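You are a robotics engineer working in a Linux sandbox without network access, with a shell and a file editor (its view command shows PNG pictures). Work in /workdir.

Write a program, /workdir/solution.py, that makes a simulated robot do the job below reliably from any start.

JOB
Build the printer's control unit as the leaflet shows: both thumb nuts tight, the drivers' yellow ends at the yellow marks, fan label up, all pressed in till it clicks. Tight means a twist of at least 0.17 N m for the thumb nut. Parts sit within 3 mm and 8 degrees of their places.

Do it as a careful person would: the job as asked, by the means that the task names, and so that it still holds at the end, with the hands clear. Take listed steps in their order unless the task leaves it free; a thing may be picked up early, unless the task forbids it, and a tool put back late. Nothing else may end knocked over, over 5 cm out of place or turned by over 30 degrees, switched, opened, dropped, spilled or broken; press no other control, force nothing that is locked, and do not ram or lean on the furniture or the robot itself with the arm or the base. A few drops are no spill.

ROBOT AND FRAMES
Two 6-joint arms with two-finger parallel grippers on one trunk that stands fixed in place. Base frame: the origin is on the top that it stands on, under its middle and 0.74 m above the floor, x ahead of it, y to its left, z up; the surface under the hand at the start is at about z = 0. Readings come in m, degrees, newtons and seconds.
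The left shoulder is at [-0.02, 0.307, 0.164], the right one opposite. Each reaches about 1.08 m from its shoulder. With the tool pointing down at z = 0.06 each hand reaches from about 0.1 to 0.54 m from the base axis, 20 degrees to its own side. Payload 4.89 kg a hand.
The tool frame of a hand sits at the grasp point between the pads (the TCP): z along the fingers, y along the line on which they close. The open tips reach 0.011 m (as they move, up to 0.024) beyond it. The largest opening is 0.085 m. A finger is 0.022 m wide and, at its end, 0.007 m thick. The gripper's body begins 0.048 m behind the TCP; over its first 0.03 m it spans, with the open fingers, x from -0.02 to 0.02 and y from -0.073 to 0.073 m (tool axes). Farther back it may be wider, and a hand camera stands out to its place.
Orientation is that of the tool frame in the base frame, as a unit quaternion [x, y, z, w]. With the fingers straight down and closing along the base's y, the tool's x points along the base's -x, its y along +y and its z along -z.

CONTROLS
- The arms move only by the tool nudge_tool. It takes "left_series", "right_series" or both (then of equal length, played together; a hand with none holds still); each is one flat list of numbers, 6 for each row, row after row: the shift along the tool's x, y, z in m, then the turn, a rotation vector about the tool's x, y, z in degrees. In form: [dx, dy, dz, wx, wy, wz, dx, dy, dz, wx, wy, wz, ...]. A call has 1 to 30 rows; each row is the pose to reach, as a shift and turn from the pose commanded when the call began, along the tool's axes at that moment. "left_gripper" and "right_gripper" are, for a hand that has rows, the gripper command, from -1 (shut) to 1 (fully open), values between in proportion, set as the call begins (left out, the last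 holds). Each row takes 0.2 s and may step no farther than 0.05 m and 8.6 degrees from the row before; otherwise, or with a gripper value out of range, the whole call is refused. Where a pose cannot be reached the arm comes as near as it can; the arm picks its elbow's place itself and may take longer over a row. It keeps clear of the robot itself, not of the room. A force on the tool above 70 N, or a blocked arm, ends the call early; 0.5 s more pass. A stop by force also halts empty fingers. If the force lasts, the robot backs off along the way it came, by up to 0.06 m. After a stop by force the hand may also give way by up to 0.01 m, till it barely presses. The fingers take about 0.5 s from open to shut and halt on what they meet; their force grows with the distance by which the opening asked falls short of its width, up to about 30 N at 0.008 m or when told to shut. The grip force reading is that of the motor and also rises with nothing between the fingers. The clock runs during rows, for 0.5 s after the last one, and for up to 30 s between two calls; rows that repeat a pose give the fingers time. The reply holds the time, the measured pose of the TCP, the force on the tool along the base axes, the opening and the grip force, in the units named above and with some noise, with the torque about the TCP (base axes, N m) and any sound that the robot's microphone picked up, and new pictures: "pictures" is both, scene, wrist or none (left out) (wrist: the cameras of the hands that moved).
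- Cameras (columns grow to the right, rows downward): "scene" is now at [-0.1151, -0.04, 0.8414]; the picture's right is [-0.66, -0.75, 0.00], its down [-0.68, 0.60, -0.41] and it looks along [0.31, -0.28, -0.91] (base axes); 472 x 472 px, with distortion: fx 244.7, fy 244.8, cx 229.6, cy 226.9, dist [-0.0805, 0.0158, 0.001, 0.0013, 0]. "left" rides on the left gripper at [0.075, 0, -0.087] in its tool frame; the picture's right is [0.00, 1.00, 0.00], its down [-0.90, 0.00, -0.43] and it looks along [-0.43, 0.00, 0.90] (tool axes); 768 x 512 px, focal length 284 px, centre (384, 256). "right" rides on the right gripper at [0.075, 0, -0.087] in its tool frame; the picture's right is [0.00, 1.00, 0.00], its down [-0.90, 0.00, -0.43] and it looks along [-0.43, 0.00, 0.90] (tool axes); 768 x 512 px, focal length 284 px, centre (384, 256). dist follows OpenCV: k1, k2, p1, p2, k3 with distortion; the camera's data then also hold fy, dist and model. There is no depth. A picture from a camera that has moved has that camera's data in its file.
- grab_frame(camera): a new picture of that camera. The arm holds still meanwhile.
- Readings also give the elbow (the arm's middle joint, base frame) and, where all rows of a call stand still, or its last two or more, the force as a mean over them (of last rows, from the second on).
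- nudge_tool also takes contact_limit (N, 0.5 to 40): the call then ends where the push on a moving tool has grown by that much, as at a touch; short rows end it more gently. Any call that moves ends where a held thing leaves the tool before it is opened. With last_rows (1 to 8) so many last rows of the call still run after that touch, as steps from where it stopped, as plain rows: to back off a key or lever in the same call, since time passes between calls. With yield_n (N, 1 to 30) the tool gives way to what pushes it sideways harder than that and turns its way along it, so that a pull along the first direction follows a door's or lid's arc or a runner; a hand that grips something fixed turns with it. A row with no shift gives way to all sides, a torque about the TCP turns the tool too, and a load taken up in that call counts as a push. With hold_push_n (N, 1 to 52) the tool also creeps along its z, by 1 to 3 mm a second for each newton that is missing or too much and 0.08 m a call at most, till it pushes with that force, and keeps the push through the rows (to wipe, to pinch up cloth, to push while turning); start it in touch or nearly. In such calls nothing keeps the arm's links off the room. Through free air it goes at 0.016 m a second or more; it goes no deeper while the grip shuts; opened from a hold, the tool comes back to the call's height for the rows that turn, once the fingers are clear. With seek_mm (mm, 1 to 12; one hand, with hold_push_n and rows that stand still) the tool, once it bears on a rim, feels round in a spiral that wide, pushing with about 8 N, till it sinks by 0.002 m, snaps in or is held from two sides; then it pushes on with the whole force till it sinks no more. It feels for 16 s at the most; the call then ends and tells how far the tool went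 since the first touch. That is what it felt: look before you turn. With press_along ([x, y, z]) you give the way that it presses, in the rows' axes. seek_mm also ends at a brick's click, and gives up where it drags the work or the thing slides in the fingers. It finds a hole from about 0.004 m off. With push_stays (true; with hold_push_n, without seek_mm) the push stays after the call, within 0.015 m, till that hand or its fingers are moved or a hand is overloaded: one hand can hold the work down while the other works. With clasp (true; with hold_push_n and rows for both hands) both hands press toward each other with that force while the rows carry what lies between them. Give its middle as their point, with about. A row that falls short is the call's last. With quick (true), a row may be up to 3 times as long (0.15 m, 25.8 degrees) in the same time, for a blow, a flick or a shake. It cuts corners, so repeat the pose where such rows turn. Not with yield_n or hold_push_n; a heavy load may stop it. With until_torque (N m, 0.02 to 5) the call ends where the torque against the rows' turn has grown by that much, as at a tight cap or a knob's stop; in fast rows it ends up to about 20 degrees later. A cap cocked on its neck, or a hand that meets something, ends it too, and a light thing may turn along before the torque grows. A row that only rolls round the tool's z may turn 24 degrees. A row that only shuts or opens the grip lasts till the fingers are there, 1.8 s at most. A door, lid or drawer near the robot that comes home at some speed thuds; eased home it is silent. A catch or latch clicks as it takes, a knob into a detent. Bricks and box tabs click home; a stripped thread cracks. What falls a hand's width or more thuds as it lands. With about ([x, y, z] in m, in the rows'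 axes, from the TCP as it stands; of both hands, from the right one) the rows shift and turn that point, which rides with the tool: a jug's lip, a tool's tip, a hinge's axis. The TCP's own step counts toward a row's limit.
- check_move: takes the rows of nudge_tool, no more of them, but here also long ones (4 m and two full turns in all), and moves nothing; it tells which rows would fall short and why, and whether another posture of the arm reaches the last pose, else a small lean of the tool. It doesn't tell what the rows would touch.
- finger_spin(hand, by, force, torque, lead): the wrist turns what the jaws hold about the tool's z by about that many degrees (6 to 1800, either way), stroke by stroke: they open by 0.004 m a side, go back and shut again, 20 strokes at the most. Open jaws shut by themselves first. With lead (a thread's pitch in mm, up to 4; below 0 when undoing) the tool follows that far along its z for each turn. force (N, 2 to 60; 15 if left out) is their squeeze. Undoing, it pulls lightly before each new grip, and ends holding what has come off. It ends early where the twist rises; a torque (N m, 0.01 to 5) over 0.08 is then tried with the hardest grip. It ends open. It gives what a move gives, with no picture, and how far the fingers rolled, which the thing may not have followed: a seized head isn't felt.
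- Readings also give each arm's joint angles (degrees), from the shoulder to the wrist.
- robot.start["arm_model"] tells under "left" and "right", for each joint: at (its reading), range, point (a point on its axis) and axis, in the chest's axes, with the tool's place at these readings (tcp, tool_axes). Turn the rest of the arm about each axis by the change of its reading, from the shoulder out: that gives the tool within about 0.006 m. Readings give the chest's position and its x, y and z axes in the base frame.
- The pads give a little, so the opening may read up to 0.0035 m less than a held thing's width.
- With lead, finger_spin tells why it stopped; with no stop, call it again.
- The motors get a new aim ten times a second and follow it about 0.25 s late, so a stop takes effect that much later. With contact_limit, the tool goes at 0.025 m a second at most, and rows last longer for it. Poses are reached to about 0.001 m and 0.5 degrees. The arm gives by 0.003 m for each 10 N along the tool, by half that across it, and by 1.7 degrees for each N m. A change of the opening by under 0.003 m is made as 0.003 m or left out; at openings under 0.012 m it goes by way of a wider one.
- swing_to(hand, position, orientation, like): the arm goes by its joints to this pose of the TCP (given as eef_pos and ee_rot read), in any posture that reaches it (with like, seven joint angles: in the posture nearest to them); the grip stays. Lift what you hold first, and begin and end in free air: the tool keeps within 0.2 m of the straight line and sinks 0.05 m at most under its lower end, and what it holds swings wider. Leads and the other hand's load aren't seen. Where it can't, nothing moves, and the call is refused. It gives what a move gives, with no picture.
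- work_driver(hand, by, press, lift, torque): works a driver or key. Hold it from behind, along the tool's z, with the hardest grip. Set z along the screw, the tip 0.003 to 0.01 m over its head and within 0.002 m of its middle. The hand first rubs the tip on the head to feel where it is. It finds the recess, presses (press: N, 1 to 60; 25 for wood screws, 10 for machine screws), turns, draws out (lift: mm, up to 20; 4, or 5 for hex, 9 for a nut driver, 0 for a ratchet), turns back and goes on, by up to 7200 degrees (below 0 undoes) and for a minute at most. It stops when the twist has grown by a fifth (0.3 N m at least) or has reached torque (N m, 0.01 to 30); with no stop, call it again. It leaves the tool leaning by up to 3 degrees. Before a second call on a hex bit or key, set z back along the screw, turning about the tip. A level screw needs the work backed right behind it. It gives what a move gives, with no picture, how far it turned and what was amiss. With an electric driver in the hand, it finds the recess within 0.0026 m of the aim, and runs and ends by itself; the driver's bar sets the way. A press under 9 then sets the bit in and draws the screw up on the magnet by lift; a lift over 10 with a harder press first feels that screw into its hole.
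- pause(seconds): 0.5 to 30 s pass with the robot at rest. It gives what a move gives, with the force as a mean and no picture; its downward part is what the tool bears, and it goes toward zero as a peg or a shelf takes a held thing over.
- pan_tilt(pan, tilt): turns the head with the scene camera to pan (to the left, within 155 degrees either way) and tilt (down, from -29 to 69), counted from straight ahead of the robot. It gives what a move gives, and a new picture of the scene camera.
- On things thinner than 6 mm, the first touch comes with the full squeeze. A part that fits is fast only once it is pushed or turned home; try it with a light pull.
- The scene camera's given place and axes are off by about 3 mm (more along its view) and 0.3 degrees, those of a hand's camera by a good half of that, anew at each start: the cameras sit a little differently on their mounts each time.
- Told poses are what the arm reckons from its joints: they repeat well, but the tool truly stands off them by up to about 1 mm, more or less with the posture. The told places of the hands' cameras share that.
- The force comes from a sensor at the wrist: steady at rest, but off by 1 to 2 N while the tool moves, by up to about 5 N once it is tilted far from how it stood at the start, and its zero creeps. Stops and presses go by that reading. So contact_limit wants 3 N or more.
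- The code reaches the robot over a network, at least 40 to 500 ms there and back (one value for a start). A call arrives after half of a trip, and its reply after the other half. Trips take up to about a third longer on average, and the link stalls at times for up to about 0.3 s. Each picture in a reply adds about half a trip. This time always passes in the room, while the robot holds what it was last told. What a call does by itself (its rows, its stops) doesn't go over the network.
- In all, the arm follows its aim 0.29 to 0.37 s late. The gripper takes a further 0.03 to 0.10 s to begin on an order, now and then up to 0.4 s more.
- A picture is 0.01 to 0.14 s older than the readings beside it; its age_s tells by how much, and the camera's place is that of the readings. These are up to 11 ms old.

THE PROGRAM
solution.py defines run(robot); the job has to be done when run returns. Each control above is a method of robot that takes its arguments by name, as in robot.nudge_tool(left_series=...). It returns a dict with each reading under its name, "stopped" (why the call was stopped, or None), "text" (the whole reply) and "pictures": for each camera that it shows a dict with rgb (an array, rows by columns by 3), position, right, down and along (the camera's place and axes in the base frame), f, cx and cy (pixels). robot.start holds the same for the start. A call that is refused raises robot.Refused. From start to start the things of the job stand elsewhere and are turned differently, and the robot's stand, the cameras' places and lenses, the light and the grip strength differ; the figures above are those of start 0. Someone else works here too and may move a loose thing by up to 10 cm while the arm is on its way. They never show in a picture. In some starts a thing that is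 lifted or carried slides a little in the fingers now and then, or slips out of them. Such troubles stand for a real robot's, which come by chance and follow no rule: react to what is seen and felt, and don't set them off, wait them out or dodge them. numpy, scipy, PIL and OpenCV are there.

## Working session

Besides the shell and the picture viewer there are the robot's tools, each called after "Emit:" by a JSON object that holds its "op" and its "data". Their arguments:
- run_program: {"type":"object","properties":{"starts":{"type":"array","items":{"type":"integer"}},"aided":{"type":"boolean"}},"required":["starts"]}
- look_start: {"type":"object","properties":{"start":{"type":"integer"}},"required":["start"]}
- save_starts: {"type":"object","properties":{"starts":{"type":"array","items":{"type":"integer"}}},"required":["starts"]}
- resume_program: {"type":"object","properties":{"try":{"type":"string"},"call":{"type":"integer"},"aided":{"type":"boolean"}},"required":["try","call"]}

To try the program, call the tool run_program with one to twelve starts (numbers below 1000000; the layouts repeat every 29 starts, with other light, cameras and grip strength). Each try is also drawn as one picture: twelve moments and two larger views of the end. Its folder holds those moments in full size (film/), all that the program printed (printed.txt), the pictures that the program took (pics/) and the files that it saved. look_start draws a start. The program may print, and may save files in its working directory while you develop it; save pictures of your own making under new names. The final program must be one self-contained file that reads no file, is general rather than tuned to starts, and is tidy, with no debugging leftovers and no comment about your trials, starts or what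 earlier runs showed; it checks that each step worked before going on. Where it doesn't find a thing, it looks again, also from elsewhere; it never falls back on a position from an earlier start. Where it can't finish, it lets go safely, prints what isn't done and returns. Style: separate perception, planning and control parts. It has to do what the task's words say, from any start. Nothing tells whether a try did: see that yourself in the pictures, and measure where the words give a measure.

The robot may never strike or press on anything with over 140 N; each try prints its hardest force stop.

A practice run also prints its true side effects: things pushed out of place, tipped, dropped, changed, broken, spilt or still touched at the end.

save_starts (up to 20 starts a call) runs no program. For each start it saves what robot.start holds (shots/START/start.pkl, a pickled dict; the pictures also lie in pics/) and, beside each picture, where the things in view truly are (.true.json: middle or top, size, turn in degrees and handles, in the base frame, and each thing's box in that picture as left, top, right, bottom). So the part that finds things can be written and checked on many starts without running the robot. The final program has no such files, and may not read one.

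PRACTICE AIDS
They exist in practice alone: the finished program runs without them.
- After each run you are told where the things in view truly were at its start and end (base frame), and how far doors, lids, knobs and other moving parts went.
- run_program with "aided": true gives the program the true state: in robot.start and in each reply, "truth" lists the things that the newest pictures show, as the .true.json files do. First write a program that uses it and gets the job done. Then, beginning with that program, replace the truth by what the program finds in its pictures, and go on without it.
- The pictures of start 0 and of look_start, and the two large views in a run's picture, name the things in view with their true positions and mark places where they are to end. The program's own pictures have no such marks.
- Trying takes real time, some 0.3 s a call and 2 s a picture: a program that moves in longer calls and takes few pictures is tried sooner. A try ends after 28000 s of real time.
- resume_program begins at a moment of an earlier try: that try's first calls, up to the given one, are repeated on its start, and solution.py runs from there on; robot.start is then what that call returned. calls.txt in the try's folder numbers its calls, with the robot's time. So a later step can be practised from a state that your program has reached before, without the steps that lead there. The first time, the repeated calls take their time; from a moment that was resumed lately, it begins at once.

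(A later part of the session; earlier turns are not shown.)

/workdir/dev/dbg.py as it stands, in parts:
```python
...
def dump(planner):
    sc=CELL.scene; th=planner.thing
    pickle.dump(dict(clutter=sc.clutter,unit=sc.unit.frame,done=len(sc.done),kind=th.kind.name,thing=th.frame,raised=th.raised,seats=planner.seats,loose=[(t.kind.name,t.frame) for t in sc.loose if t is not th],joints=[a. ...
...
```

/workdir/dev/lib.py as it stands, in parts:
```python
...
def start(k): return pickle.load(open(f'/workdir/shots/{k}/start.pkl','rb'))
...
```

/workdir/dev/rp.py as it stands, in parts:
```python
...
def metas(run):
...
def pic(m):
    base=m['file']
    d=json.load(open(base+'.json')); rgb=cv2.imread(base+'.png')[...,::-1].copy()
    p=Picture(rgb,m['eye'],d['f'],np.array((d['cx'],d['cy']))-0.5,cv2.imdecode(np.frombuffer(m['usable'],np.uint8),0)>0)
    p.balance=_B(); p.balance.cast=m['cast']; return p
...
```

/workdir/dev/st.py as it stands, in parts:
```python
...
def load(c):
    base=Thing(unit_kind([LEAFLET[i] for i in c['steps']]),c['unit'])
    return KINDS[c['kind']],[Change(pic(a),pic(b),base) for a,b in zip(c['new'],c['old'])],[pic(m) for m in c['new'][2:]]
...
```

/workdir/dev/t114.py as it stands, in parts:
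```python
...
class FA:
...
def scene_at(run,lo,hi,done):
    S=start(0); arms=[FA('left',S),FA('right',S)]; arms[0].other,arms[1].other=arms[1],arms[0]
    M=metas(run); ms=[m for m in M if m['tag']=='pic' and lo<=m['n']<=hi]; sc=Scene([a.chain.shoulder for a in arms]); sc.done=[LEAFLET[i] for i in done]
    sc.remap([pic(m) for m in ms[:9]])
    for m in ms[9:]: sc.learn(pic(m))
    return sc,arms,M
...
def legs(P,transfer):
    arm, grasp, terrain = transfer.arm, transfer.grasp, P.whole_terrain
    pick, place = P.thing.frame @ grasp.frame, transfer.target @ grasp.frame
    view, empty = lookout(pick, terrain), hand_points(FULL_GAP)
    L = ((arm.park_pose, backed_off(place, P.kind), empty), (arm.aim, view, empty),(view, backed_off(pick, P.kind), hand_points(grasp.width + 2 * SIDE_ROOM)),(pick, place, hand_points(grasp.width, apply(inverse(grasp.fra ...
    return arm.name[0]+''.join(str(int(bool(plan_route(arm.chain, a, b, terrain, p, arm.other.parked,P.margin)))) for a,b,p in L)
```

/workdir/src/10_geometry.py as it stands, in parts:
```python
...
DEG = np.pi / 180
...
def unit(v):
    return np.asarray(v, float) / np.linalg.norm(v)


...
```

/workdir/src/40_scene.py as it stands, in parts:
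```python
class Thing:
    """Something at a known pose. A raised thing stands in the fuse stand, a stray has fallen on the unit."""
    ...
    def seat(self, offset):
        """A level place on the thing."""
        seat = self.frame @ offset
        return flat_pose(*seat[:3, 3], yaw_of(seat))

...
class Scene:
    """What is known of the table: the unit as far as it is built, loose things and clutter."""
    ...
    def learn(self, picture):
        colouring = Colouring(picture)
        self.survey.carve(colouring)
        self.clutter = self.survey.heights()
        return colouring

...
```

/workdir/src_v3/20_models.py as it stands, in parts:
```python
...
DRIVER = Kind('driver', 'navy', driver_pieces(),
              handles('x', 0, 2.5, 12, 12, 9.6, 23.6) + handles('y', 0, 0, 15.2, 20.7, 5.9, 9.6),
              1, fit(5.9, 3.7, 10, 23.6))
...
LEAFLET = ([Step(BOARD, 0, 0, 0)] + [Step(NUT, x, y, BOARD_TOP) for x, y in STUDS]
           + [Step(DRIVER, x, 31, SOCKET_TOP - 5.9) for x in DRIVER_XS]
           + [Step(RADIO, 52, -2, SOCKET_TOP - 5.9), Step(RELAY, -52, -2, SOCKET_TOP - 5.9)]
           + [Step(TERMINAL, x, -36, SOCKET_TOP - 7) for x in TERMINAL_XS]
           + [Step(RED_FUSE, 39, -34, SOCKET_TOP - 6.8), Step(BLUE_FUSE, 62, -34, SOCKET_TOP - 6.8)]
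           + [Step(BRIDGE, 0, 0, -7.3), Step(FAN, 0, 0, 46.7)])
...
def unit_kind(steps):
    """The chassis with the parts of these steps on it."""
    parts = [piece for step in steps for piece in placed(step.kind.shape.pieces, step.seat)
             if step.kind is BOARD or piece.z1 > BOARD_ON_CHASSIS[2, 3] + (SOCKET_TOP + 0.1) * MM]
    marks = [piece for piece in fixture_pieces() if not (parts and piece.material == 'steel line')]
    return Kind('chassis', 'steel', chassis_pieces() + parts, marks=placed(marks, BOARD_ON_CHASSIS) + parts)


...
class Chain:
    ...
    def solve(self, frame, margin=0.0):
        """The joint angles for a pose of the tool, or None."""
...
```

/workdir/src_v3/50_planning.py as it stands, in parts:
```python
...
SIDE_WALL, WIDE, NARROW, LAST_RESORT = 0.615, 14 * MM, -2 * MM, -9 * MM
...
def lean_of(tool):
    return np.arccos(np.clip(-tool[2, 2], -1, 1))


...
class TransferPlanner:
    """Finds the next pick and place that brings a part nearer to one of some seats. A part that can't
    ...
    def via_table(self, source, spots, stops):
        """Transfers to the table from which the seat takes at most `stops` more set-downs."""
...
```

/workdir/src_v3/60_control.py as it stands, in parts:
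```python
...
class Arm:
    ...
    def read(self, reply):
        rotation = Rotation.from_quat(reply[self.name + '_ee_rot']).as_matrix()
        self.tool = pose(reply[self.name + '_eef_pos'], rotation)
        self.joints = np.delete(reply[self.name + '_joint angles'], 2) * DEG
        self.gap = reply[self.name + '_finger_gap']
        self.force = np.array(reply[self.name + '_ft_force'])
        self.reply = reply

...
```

```bash
cd /workdir; for s in 233 235 237 238 239 243 245 249 234; do echo == $s; grep "TROUBLE\|NOPLAN\|BARRED" runs/028_start$s/log.txt | grep -v "chassis is not" | cut -c1-220; done; grep -h " plan " runs/028_start*/log.txt | awk '{t=$NF; sub("s","",t); if (t+0>8) print}' | grep -v "0.1783" | cut -c1-150
```

```text
== 233
[229 952s] TROUBLE no driver is in sight and within reach ['carry_out', 'move_on', 'plan']
[598 1986s] TROUBLE the red fuse is not in its opening ['carry_out', 'move_on', 'seat_part']
== 235
[42 160s] TROUBLE the thumb nut is not where it was ['carry_out', 'move_on', 'pick']
[140 646s] TROUBLE no camera gets a view ['carry_out', 'move_on', 'plan', 'things_like', 'examine', 'looks_at']
[506 1733s] BARRED left 0.014 [ 0.1925 -0.3476  0.0368] lean 20
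[615 2021s] TROUBLE the radio is not where it was ['carry_out', 'move_on', 'pick']
== 237
[298 1104s] TROUBLE no driver is in sight and within reach ['carry_out', 'move_on', 'plan']
[452 1511s] BARRED left 0.014 [ 0.1788 -0.2995  0.0268] lean 0
== 238
[231 975s] TROUBLE no driver is in sight and within reach ['carry_out', 'move_on', 'plan']
[303 1198s] TROUBLE the radio is not where it was ['carry_out', 'move_on', 'pick']
== 239
[276 1035s] TROUBLE the left hand met something ['carry_out', 'move_on', 'pick', 'creep']
[301 1126s] TROUBLE the left hand met something ['carry_out', 'move_on', 'pick', 'creep']
== 243
[23 78s] TROUBLE the board does not look as it should in the fingers ['carry_out', 'move_on', 'seat_part', 'insert']
[293 1000s] TROUBLE no radio is in sight and within reach ['carry_out', 'move_on', 'plan']
[336 1136s] TROUBLE the radio is not where it was ['carry_out', 'move_on', 'pick']
== 245
[40 125s] TROUBLE the left arm did not get there (stopped in row 10 (left hand): the held thing left the tool; the commanded pose is now the measured one) ['insert', 'carry', 'travel', 'cross', 'fly', 'follow']
[120 358s] TROUBLE the right arm did not get there (stopped in row 15 (right hand): the held thing left the tool; the commanded pose is now the measured one) ['insert', 'carry', 'travel', 'cross', 'fly', 'follow']
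[176 659s] TROUBLE the left arm did not get there (stopped in row 7 (left hand): the held thing left the tool; the commanded pose is now the measured one) ['insert', 'carry', 'travel', 'cross', 'fly', 'follow']
[287 906s] TROUBLE the thumb nut does not go in ['carry_out', 'move_on', 'seat_part', 'insert']
[321 998s] TROUBLE the left arm did not get there (stopped in row 5 (left hand): the held thing left the tool; the commanded pose is now the measured one) ['insert', 'carry', 'travel', 'cross', 'fly', 'follow']
[375 1143s] TROUBLE the right arm did not get there (stopped in row 3 (right hand): the held thing left the tool; the commanded pose is now the measured one) ['move_on', 'pick', 'line', 'follow']
[687 1982s] TROUBLE no driver is in sight and within reach ['carry_out', 'move_on', 'plan']
== 249
[95 408s] TROUBLE no camera gets a view ['carry_out', 'move_on', 'plan', 'things_like', 'examine', 'looks_at']
[247 936s] TROUBLE the left hand met something ['carry_out', 'move_on', 'set_down', 'reach', 'creep']
[635 1852s] TROUBLE the blue fuse is not in the fingers as it should be ['carry_out', 'move_on', 'pick', 'check']
== 234
[56 151s] TROUBLE the right hand met something ['carry_out', 'move_on', 'seat_part', 'insert', 'reach', 'creep']
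[470 1620s] plan terminal block left table  lean 0 0 w 18.6 area 145 [ 0.1118 -0.1079] 226.5s
[33 108s] plan thumb nut left table ROUGH lean 0 60 w 23.6 area 247 [0.4906 0.1664] 54.3s
[62 226s] plan thumb nut left table ROUGH lean 0 60 w 23.7 area 248 [0.4907 0.1703] 32.0s
[66 262s] plan thumb nut left table ROUGH lean 35 25 w 25.3 area 323 [0.4921 0.1578] 49.7s
[82 326s] plan thumb nut left table ROUGH lean 0 60 w 25.3 area 300 [0.4886 0.1717] 52.5s
[163 720s] plan thumb nut left table ROUGH lean 0 60 w 25.3 area 297 [ 0.4709 -0.0879] 96.8s
[177 780s] plan thumb nut left table ROUGH lean 0 60 w 25.4 area 119 [ 0.4706 -0.0801] 90.3s
[258 1042s] plan thumb nut left table ROUGH lean 0 60 w 25.4 area 304 [ 0.4727 -0.0884] 178.6s
[265 1086s] plan thumb nut left table ROUGH lean 0 60 w 25.3 area 296 [ 0.4773 -0.0879] 157.2s
[351 1267s] plan radio left table  lean 44 56 w 16.9 area 58 [0.466 0.13 ] 13.5s
[342 1323s] plan relay left table  lean 0 0 w 19.6 area 229 [ 0.478  -0.1063] 11.5s
[14 58s] plan board left table  lean 35 35 w 34.0 area 251 [0.1017 0.1418] 11.0s
[15 57s] plan board left final  lean 0 0 w 16.0 area 323 [ 0.316  -0.0963] 10.4s
[395 1593s] plan driver left table  lean 0 0 w 20.7 area 52 [ 0.0763 -0.1795] 50.3s
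[407 1643s] plan driver left table  lean 0 0 w 20.7 area 52 [ 0.0763 -0.1795] 56.7s
[419 1694s] plan driver left table  lean 0 0 w 20.7 area 52 [ 0.0763 -0.1795] 55.2s
[14 54s] plan board left final  lean 0 0 w 16.0 area 323 [ 0.2547 -0.041 ] 11.7s
[763 2196s] plan relay left table  lean 20 20 w 19.6 area 199 [0.2564 0.2421] 29.1s
[15 53s] plan board left table  lean 35 35 w 34.0 area 251 [0.0817 0.1858] 9.0s
[233 879s] plan driver left table ROUGH lean 18 18 w 26.6 area 253 [ 0.1428 -0.1779] 8.3s
[234 879s] plan driver left table ROUGH lean 35 35 w 26.6 area 215 [ 0.1428 -0.1779] 11.0s
[249 924s] plan driver left table  lean 0 0 w 20.7 area 52 [ 0.1117 -0.0802] 38.3s
[309 1075s] plan radio left table  lean 44 56 w 24.0 area 58 [ 0.418 -0.002] 16.8s
[300 1085s] plan driver left table  lean 0 0 w 20.7 area 52 [ 0.0977 -0.2019] 84.2s
[343 1208s] plan driver left table  lean 35 35 w 20.7 area 52 [ 0.0917 -0.2002] 14.9s
[386 1303s] plan radio left table  lean 51 49 w 16.9 area 60 [0.242 0.146] 10.3s
```

```bash
cd /workdir; cat dev/t114.py dev/t124.py; grep -v "inhand\|refit" runs/028_start240/log.txt | tail -22 | cut -c1-170;  grep -v "inhand\|refit" runs/028_start235/log.txt | sed -n '/===== thumb/,$p' | head -32 | cut -c1-190
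```

```text
# rebuild a scene from the pictures of a run: scene_at(run, lo, hi, done)
exec(open('/workdir/dev/rp.py').read())
cv2.setNumThreads(1)
class FA:
    def __init__(s,name,S):
        s.name=name; s.chain=Chain(name,S); s.park_joints=np.array(Arm.PARKED[name])*DEG; s.park_pose=s.chain.tool(s.park_joints); s.parked=np.vstack(s.chain.spheres(s.park_joints)); s.aim=s.park_pose; s.joints=s.park_joints
def scene_at(run,lo,hi,done):
    S=start(0); arms=[FA('left',S),FA('right',S)]; arms[0].other,arms[1].other=arms[1],arms[0]
    M=metas(run); ms=[m for m in M if m['tag']=='pic' and lo<=m['n']<=hi]; sc=Scene([a.chain.shoulder for a in arms]); sc.done=[LEAFLET[i] for i in done]
    sc.remap([pic(m) for m in ms[:9]])
    for m in ms[9:]: sc.learn(pic(m))
    return sc,arms,M
def why(P,arm,tool,gap):
    low,high=(arm.chain.solve(shifted(tool,UP*l),6*DEG) for l in (0,0.07))
    if low is None or high is None: return 'IK'
    sp=arm.chain.spheres(low); return f'work {P.terrain.room_at_work(tool,gap):.4f} links {P.terrain.room_for_links(sp):.3f} robot {min(robot_room(s,arm.other.parked) for s in (sp,arm.chain.spheres(high))):.3f}'
def legs(P,transfer):
    arm, grasp, terrain = transfer.arm, transfer.grasp, P.whole_terrain
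    pick, place = P.thing.frame @ grasp.frame, transfer.target @ grasp.frame
    view, empty = lookout(pick, terrain), hand_points(FULL_GAP)
    L = ((arm.park_pose, backed_off(place, P.kind), empty), (arm.aim, view, empty),(view, backed_off(pick, P.kind), hand_points(grasp.width + 2 * SIDE_ROOM)),(pick, place, hand_points(grasp.width, apply(inverse(grasp.frame), P.outline))))
    return arm.name[0]+''.join(str(int(bool(plan_route(arm.chain, a, b, terrain, p, arm.other.parked,P.margin)))) for a,b,p in L)
exec(open('/workdir/dev/rp.py').read())
cv2.setNumThreads(1)
S=start(0); BASES=[Chain(h,S).shoulder for h in ('left','right')]
def scene_from(run,lo,hi,done):
    M=metas(run); P=[pic(m) for m in M if m['tag']=='pic' and lo<=m['n']<=hi]
    sc=Scene(BASES); sc.done=[LEAFLET[i] for i in done]; ok=sc.remap(P); return sc,P
def show(sc,marks=()):
    sv=sc.survey; taken=~sv.free[:OVERHANG].all(0)&sv.seen&sv.stock
    im=np.dstack([taken*255,np.clip(sc.clutter/0.1,0,1)*200,(~sv.seen)*120]).astype(np.uint8)
    im=cv2.resize(im,None,fx=3,fy=3,interpolation=cv2.INTER_NEAREST)
    for p in marks: c=(np.array(p[:2])-MAP_LOW)/MAP_CELL*3; cv2.circle(im,(int(c[1]),int(c[0])),7,(255,255,255),1)
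    return im[150:800,100:1350]
if __name__=='__main__':
    sc,P=scene_from('025_start201',16,28,[]); H=sc.survey.hints(BOARD); print(len(P),H); a=show(sc,H)
    sc2,P2=scene_from('025_start174',338,350,range(12)); H=sc2.survey.hints(TERMINAL); print(len(P2),H,[(t.kind.name,t.centre) for t in sc2.loose]); b=show(sc2,H)
    cv2.imwrite('/workdir/v/a.png',np.vstack([a,b])[...,::-1])
    sheet([cv2.resize(np.where(p.usable[...,None],p.rgb,p.rgb//3),(512,341)) for p in P[:3]+P2[-4:-1]],3,'b')
[364 1521s] see driver L0.78 A0.13 B1.00 OK [ 0.4531 -0.3174  0.0118] [0. 0. 1.] [ 0.4 -0.6  0. ] [0.  0.  0.4] [('stepper driver', [-0.1, -0.6, 0.3], 0)]
[368 1529s] picked 0.0122
[372 1539s] feed driver True short 0.0 calls 1 [-0.3  0.2  1.4] [0.1 0.2 0. ] tool [ 0.2 -0.3 -0. ]
[375 1544s] press [16, 26, 36, 44] calls 2 click True moved [ 0.2 -0.3 -1.4] gap 0.0122
[375 1544s] let_go driver foot z 17.6 F [ 1.   0.9 -0.2]
[377 1547s] result True
[377 1547s] ===== driver wall 2978 cpu 696 mem 189
[380 1554s] examine driver L0.82 A0.53 B1.00 OK [ 0.1307 -0.2287  0.0073] [ 0.99  0.   -0.12] [-0.   0.8 -0.2] [-3.   0.   0.4] [('stepper driver', [0.3, -0.3, -0.3], 97)
[380 1554s] plan driver left table  lean 0 0 w 20.7 area 52 [ 0.0763 -0.1795] 1.1s
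[384 1568s] see driver L0.84 A0.54 B0.99 OK [ 0.1308 -0.229   0.0073] [ 0.99  0.   -0.12] [ 0.  -0.1  0.3] [ 0.7  0.  -0.1] [('stepper driver', [0.2, 0.0, -0.3], 97)]
[388 1576s] picked 0.0205
[393 1590s] let_go driver foot z -0.4 F [ 0.6 -0.6  0.7]
[395 1593s] plan driver left table  lean 0 0 w 20.7 area 52 [ 0.0763 -0.1795] 50.3s
[398 1626s] see driver L0.81 A0.52 B1.00 OK [ 0.0824 -0.1896  0.0073] [ 0.99  0.   -0.12] [ 0.  -0.   0.1] [ 0.7 -0.  -0.1] [('stepper driver', [-0.4, 0.6, -0.3], 97)]
[402 1633s] picked 0.0205
[405 1640s] let_go driver foot z -0.1 F [ 0.5 -1.1  0.8]
[407 1643s] plan driver left table  lean 0 0 w 20.7 area 52 [ 0.0763 -0.1795] 56.7s
[410 1676s] see driver L0.69 A0.53 B1.00 OK [ 0.0824 -0.1904  0.0073] [ 0.99  0.   -0.12] [0.1 0.3 0.8] [ 0.7  0.  -0.1] [('stepper driver', [-0.4, 0.4, -0.3], 97)]
[414 1684s] picked 0.0205
[417 1691s] let_go driver foot z 0.1 F [ 0.7 -0.7  1.3]
[419 1694s] plan driver left table  lean 0 0 w 20.7 area 52 [ 0.0763 -0.1795] 55.2s
[421 1694s] END wall 3314 cpu 863 mem 189
[30 101s] ===== thumb nut wall 158 cpu 22 mem 143
[33 108s] examine thumb  L0.58 A0.56 B0.99 OK [0.5041 0.0981 0.0101] [0.   0.83 0.56] [-9.5 -7.   5. ] [-28.7  48.3   1.3] [('thumb nut', [2.9, 1.9, -1.1], 0)]
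[33 108s] plan thumb nut left table ROUGH lean 0 60 w 23.6 area 247 [0.4906 0.1664] 54.3s
[35 140s] see thumb  L0.91 A0.49 B1.00 OK [0.5065 0.1002 0.009 ] [0. 0. 1.] [8.4 5.6 6. ] [ 29.6 -47.7  -3.3] [('thumb nut', [0.5, -0.2, -0.0], 0)]
[35 140s] REPLAN 0.0852
[35 140s] plan thumb nut left final  lean 0 0 w 23.6 area 167 [ 0.2887 -0.0031] 0.3s
[37 145s] see thumb  L0.41 A0.32 B0.92 NO [0.5106 0.0985 0.009 ] [0. 0. 1.] [ 4.3 -1.5  0. ] [ 0.  0. -2.] [('thumb nut', [-3.6, 1.5, -0.0], 0)]
[38 149s] examine thumb  L0.51 A0.51 B0.99 OK [0.5073 0.098  0.0101] [0.   0.83 0.56] [ 1.4 -9.7  5. ] [-56.1  -1.6   2.9] [('thumb nut', [-0.3, 2.0, -1.1], 0)]
[38 149s] REPLAN 0.0852
[38 149s] plan thumb nut left table  lean 35 35 w 23.6 area 213 [0.49   0.1566] 2.5s
[40 155s] see thumb  L0.37 A0.28 B0.96 NO [0.5103 0.0955 0.0101] [0.   0.83 0.56] [ 7.3 -0.6 -0.9] [  7.6 -28.3  -9.6] [('thumb nut', [-3.3, 4.5, -1.1], 0)]
[41 157s] examine thumb  L0.32 A0.53 B0.97 NO [0.5027 0.0967 0.0101] [0.   0.83 0.56] [-9.5  0.3  0.5] [ 8.9 33.1  5.9] [('thumb nut', [4.3, 3.3, -1.1], 0)]
[42 160s] examine thumb  L0.40 A0.51 B0.97 NO [0.5083 0.1012 0.009 ] [0. 0. 1.] [ 1.  10.1  6.1] [56.1 -1.7  3.3] [('thumb nut', [-1.3, -1.2, -0.0], 0)]
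[42 160s] TROUBLE the thumb nut is not where it was ['carry_out', 'move_on', 'pick']
[57 206s] survey [ 0.3301 -0.1298  0.    ] -90 ['fan bridge', 'fuse stand'] 51s
[61 222s] stray thumb nut None 19s
[62 226s] examine thumb  L0.57 A0.55 B0.99 OK [0.5043 0.0983 0.0101] [0.   0.83 0.56] [-8.5 -6.3  5. ] [-26.7  49.4  -2.9] [('thumb nut', [2.7, 1.7, -1.1], 0)]
[62 226s] plan thumb nut left table ROUGH lean 0 60 w 23.7 area 248 [0.4907 0.1703] 32.0s
[64 258s] see thumb  L0.84 A0.50 B1.00 OK [0.5067 0.0999 0.009 ] [0. 0. 1.] [8.5 5.2 5.8] [ 30.5 -47.2  -5.4] [('thumb nut', [0.3, 0.1, -0.0], 0)]
[64 258s] REPLAN 0.0852
[64 258s] plan thumb nut left final  lean 0 0 w 23.6 area 167 [ 0.2879 -0.0015] 0.3s
[66 262s] see thumb  L0.55 A0.54 B0.96 OK [0.5056 0.1016 0.0118] [0. 1. 0.] [-9.   6.  11.7] [44.8 78.1  0.2] [('thumb nut', [1.4, -1.6, -2.8], 0)]
[66 262s] REPLAN 0.0852
[66 262s] plan thumb nut left table ROUGH lean 35 25 w 25.3 area 323 [0.4921 0.1578] 49.7s
[68 295s] see thumb  L0.54 A0.34 B0.93 OK [0.5061 0.0992 0.0118] [-0.87  0.5   0.  ] [-0.9 -1.5  1.7] [-0.6  0.3 -0. ] [('thumb nut', [0.9, 0.8, -2.8], 0)]
[72 302s] picked 0.0232
[75 313s] let_go thumb nut foot z -3.8 F [-1.1  0.4 -0.7]
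[77 316s] plan thumb nut left table  lean 48 42 w 23.6 area 193 [0.486 0.174] 0.5s
[80 321s] see thumb  L0.51 A0.48 B1.00 OK [0.4903 0.1655 0.0101] [0.   0.83 0.56] [-5.3 -6.7  5.3] [-32.2  42.2  12.8] [('thumb nut', [-5.3, -1.5, -0.1], 56)]
[80 321s] REPLAN 0.0852
[80 321s] plan thumb nut left table  lean 28 28 w 23.6 area 215 [0.486 0.174] 0.7s
[82 326s] see thumb  L0.63 A0.50 B0.99 OK [0.4856 0.1646 0.0101] [0.   0.83 0.56] [10.3 -7.1 10.6] [-40.2 -69.6  -7.4] [('thumb nut', [-0.6, -0.6, -0.1], 56)]
```

```bash
cd /workdir; cat /tmp/t131.out; sed -i 's/s.joints=s.park_joints$/s.joints=s.park_joints; s.barred=[]/' dev/t114.py; cat > dev/t140.py <<'EOF'
exec(open('/workdir/dev/t114.py').read())
M=metas('028_start240'); see=[m for m in M if m['tag']=='see' and m['n']==161][-1]; see2=[m for m in M if m['tag']=='see' and m['n']==398][-1]
if not os.path.exists('/tmp/sc240.pkl'):
    sc,arms,M=scene_at('028_start240',1,14,[]); sc.clutter
    for m in M:
        if m['tag']=='pic' and 14<m['n']<160 and m['n']%2: sc.learn(pic(m))
    pickle.dump((sc.clutter,sc.unit.frame,[(t.kind.name,t.frame) for t in sc.loose]),open('/tmp/sc240.pkl','wb'))
S=start(0); arms=[FA('left',S),FA('right',S)]; arms[0].other,arms[1].other=arms[1],arms[0]
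sc=Scene([a.chain.shoulder for a in arms]); sc.clutter,U,L=pickle.load(open('/tmp/sc240.pkl','rb')); sc.done=list(LEAFLET[:5]); sc.unit=Thing(unit_kind(sc.done),U); sc.loose=[Thing(KINDS[n],f) for n,f in L if n!='board']
print([a.chain.shoulder for a in arms])
if __name__=='__main__':
  for fr in (see['frame'],see2['frame']):
    th=Thing(DRIVER,fr); sc.loose.append(th); P=TransferPlanner(arms,sc,th,[sc.unit.seat(LEAFLET[5].seat)],WIDE); print(np.round(P.spots,2).tolist())
    for stops in (0,1):
        t=time.time(); T=list(itertools.islice(P.via_table(fr,P.spots[:8],stops),0,60,7)); print(stops,len(T),round(time.time()-t,1))
        for tr in T[:6]:
            t=time.time(); print('  ',legs(P,tr),np.round(tr.target[:2,3],2),round(lean_of(fr@tr.grasp.frame)/DEG),np.round((fr@tr.grasp.frame)[:3,2],2),np.round(tr.arm.chain.solve(fr@tr.grasp.frame)/DEG),round(time.time()-t,1))
    sc.loose.remove(th)
EOF
time python dev/t140.py
```

```text
[array([0.06 , 0.42 , 0.164]), array([ 0.06 , -0.42 ,  0.164])]
[[0.18, -0.17], [0.19, -0.07], [0.31, 0.13], [0.08, -0.17], [0.13, 0.07], [0.23, 0.14], [0.46, -0.12], [0.1, -0.06], [0.35, 0.05], [0.28, -0.36], [0.45, -0.32], [0.38, 0.19], [0.14, 0.15], [0.29, -0.47], [0.27, 0.21]]
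0 0 0.8
1 9 7.5
   l1111 [ 0.18 -0.16] 0 [-0. -0. -1.] [ 66.  28. 105. 133.  90. 155.] 0.1
   r1111 [ 0.18 -0.16] 0 [-0. -0. -1.] [ 36. -14. 156. 142.  90. -54.] 0.3
   l1111 [ 0.19 -0.06] 0 [-0. -0. -1.] [ 66.  28. 105. 133.  90. -25.] 0.0
   r1111 [0.32 0.14] 0 [-0. -0. -1.] [ 36. -14. 156. 142.  90. -54.] 0.3
   l1111 [ 0.09 -0.17] 0 [-0. -0. -1.] [ 66.  28. 105. 133.  90. 155.] 0.1
   l1111 [0.12 0.07] 0 [-0. -0. -1.] [ 66.  28. 105. 133.  90. 155.] 0.1
[[0.18, -0.17], [0.08, -0.17], [0.31, 0.13], [0.18, -0.07], [0.12, 0.07], [0.23, 0.14], [0.09, -0.07], [0.14, 0.15], [0.35, 0.05], [0.28, -0.36], [0.29, -0.47], [0.38, 0.19], [0.46, -0.12], [0.45, -0.32], [0.27, 0.21]]
0 0 0.1
1 9 5.1
   l1111 [ 0.18 -0.15] 0 [ 0. -0. -1.] [  75.   29.  104.  133.   90. -164.] 0.1
   l1111 [ 0.18 -0.15] 20 [-0.17  0.29 -0.94] [  73.   36.   88.  105.   85. -167.] 0.1
   l1111 [ 0.08 -0.18] 0 [ 0. -0. -1.] [  75.   29.  104.  133.   90. -164.] 0.1
   l1111 [0.3  0.13] 0 [ 0. -0. -1.] [  75.   29.  104.  133.   90. -164.] 0.0
   l1111 [ 0.17 -0.06] 0 [ 0. -0. -1.] [ 75.  29. 104. 133.  90.  16.] 0.0
   l1111 [0.11 0.07] 0 [ 0. -0. -1.] [  75.   29.  104.  133.   90. -164.] 0.1
real	0m26.247s
user	0m16.561s
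sys	0m0.212s
```

```bash
cd /workdir; cat > dev/t141.py <<'EOF'
__name__='x'
exec(open('/workdir/dev/t140.py').read())
fr=see['before']
th=Thing(DRIVER,fr); sc.loose.append(th); P=TransferPlanner(arms,sc,th,[sc.unit.seat(LEAFLET[5].seat)],WIDE); print(np.round(fr,2))
T=list(P.via_table(fr,P.spots,0)); print(len(T))
def show(P,fr,T):
  for tr in T:
    t=time.time(); print('  ',legs(P,tr),np.round(tr.target[:2,3],2),round(lean_of(fr@tr.grasp.frame)/DEG),np.round((fr@tr.grasp.frame)[:3,2],2),np.round(tr.arm.chain.solve(fr@tr.grasp.frame)/DEG),np.round(tr.arm.chain.solve(tr.target@tr.grasp.frame)/DEG),round(time.time()-t,1))
show(P,fr,T[::9][:6])
if not T:
    tr=next(P.via_table(fr,P.spots,1)); print(np.round(tr.target,2)); sc.loose.remove(th); th=Thing(DRIVER,tr.target); sc.loose.append(th); P=TransferPlanner(arms,sc,th,[sc.unit.seat(LEAFLET[5].seat)],WIDE)
    T=list(P.via_table(tr.target,P.spots,0)); print(len(T)); show(P,tr.target,T[::9][:6])
EOF
time python dev/t141.py; cat /tmp/t131.out
```

```text
[array([0.06 , 0.42 , 0.164]), array([ 0.06 , -0.42 ,  0.164])]
[[-0.   -1.   -0.    0.18]
 [-0.12  0.   -0.99 -0.16]
 [ 0.99 -0.   -0.12  0.01]
 [ 0.    0.    0.    1.  ]]
63
   l1101 [ 0.18 -0.17] 41 [ 0.    0.65 -0.76] [ 71.  51.  64.  75. 102. 166.] [ 52.  43. 135. 228.  59. 156.] 0.8
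   l0101 [0.31 0.13] 41 [ 0.    0.65 -0.76] [ 71.  51.  64.  75. 102. 166.] [ 17.  31. 107.  83.  76.  10.] 0.9
   l1101 [ 0.08 -0.17] 41 [ 0.    0.65 -0.76] [ 71.  51.  64.  75. 102. 166.] [71. 59. 53. 56. 81.  6.] 0.6
   l1101 [0.23 0.14] 41 [ 0.    0.65 -0.76] [ 71.  51.  64.  75. 102. 166.] [ 67.  23. 124. 105. 131. -37.] 0.7
   l1101 [0.35 0.05] 41 [ 0.    0.65 -0.76] [ 71.  51.  64.  75. 102. 166.] [  6.  21. 133. 122.  41.  51.] 0.6
   l1101 [0.38 0.19] 41 [ 0.    0.65 -0.76] [ 71.  51.  64.  75. 102. 166.] [ 32.  35.  99.  82. 113. -17.] 0.8
real	0m8.818s
user	0m5.633s
sys	0m0.060s
```

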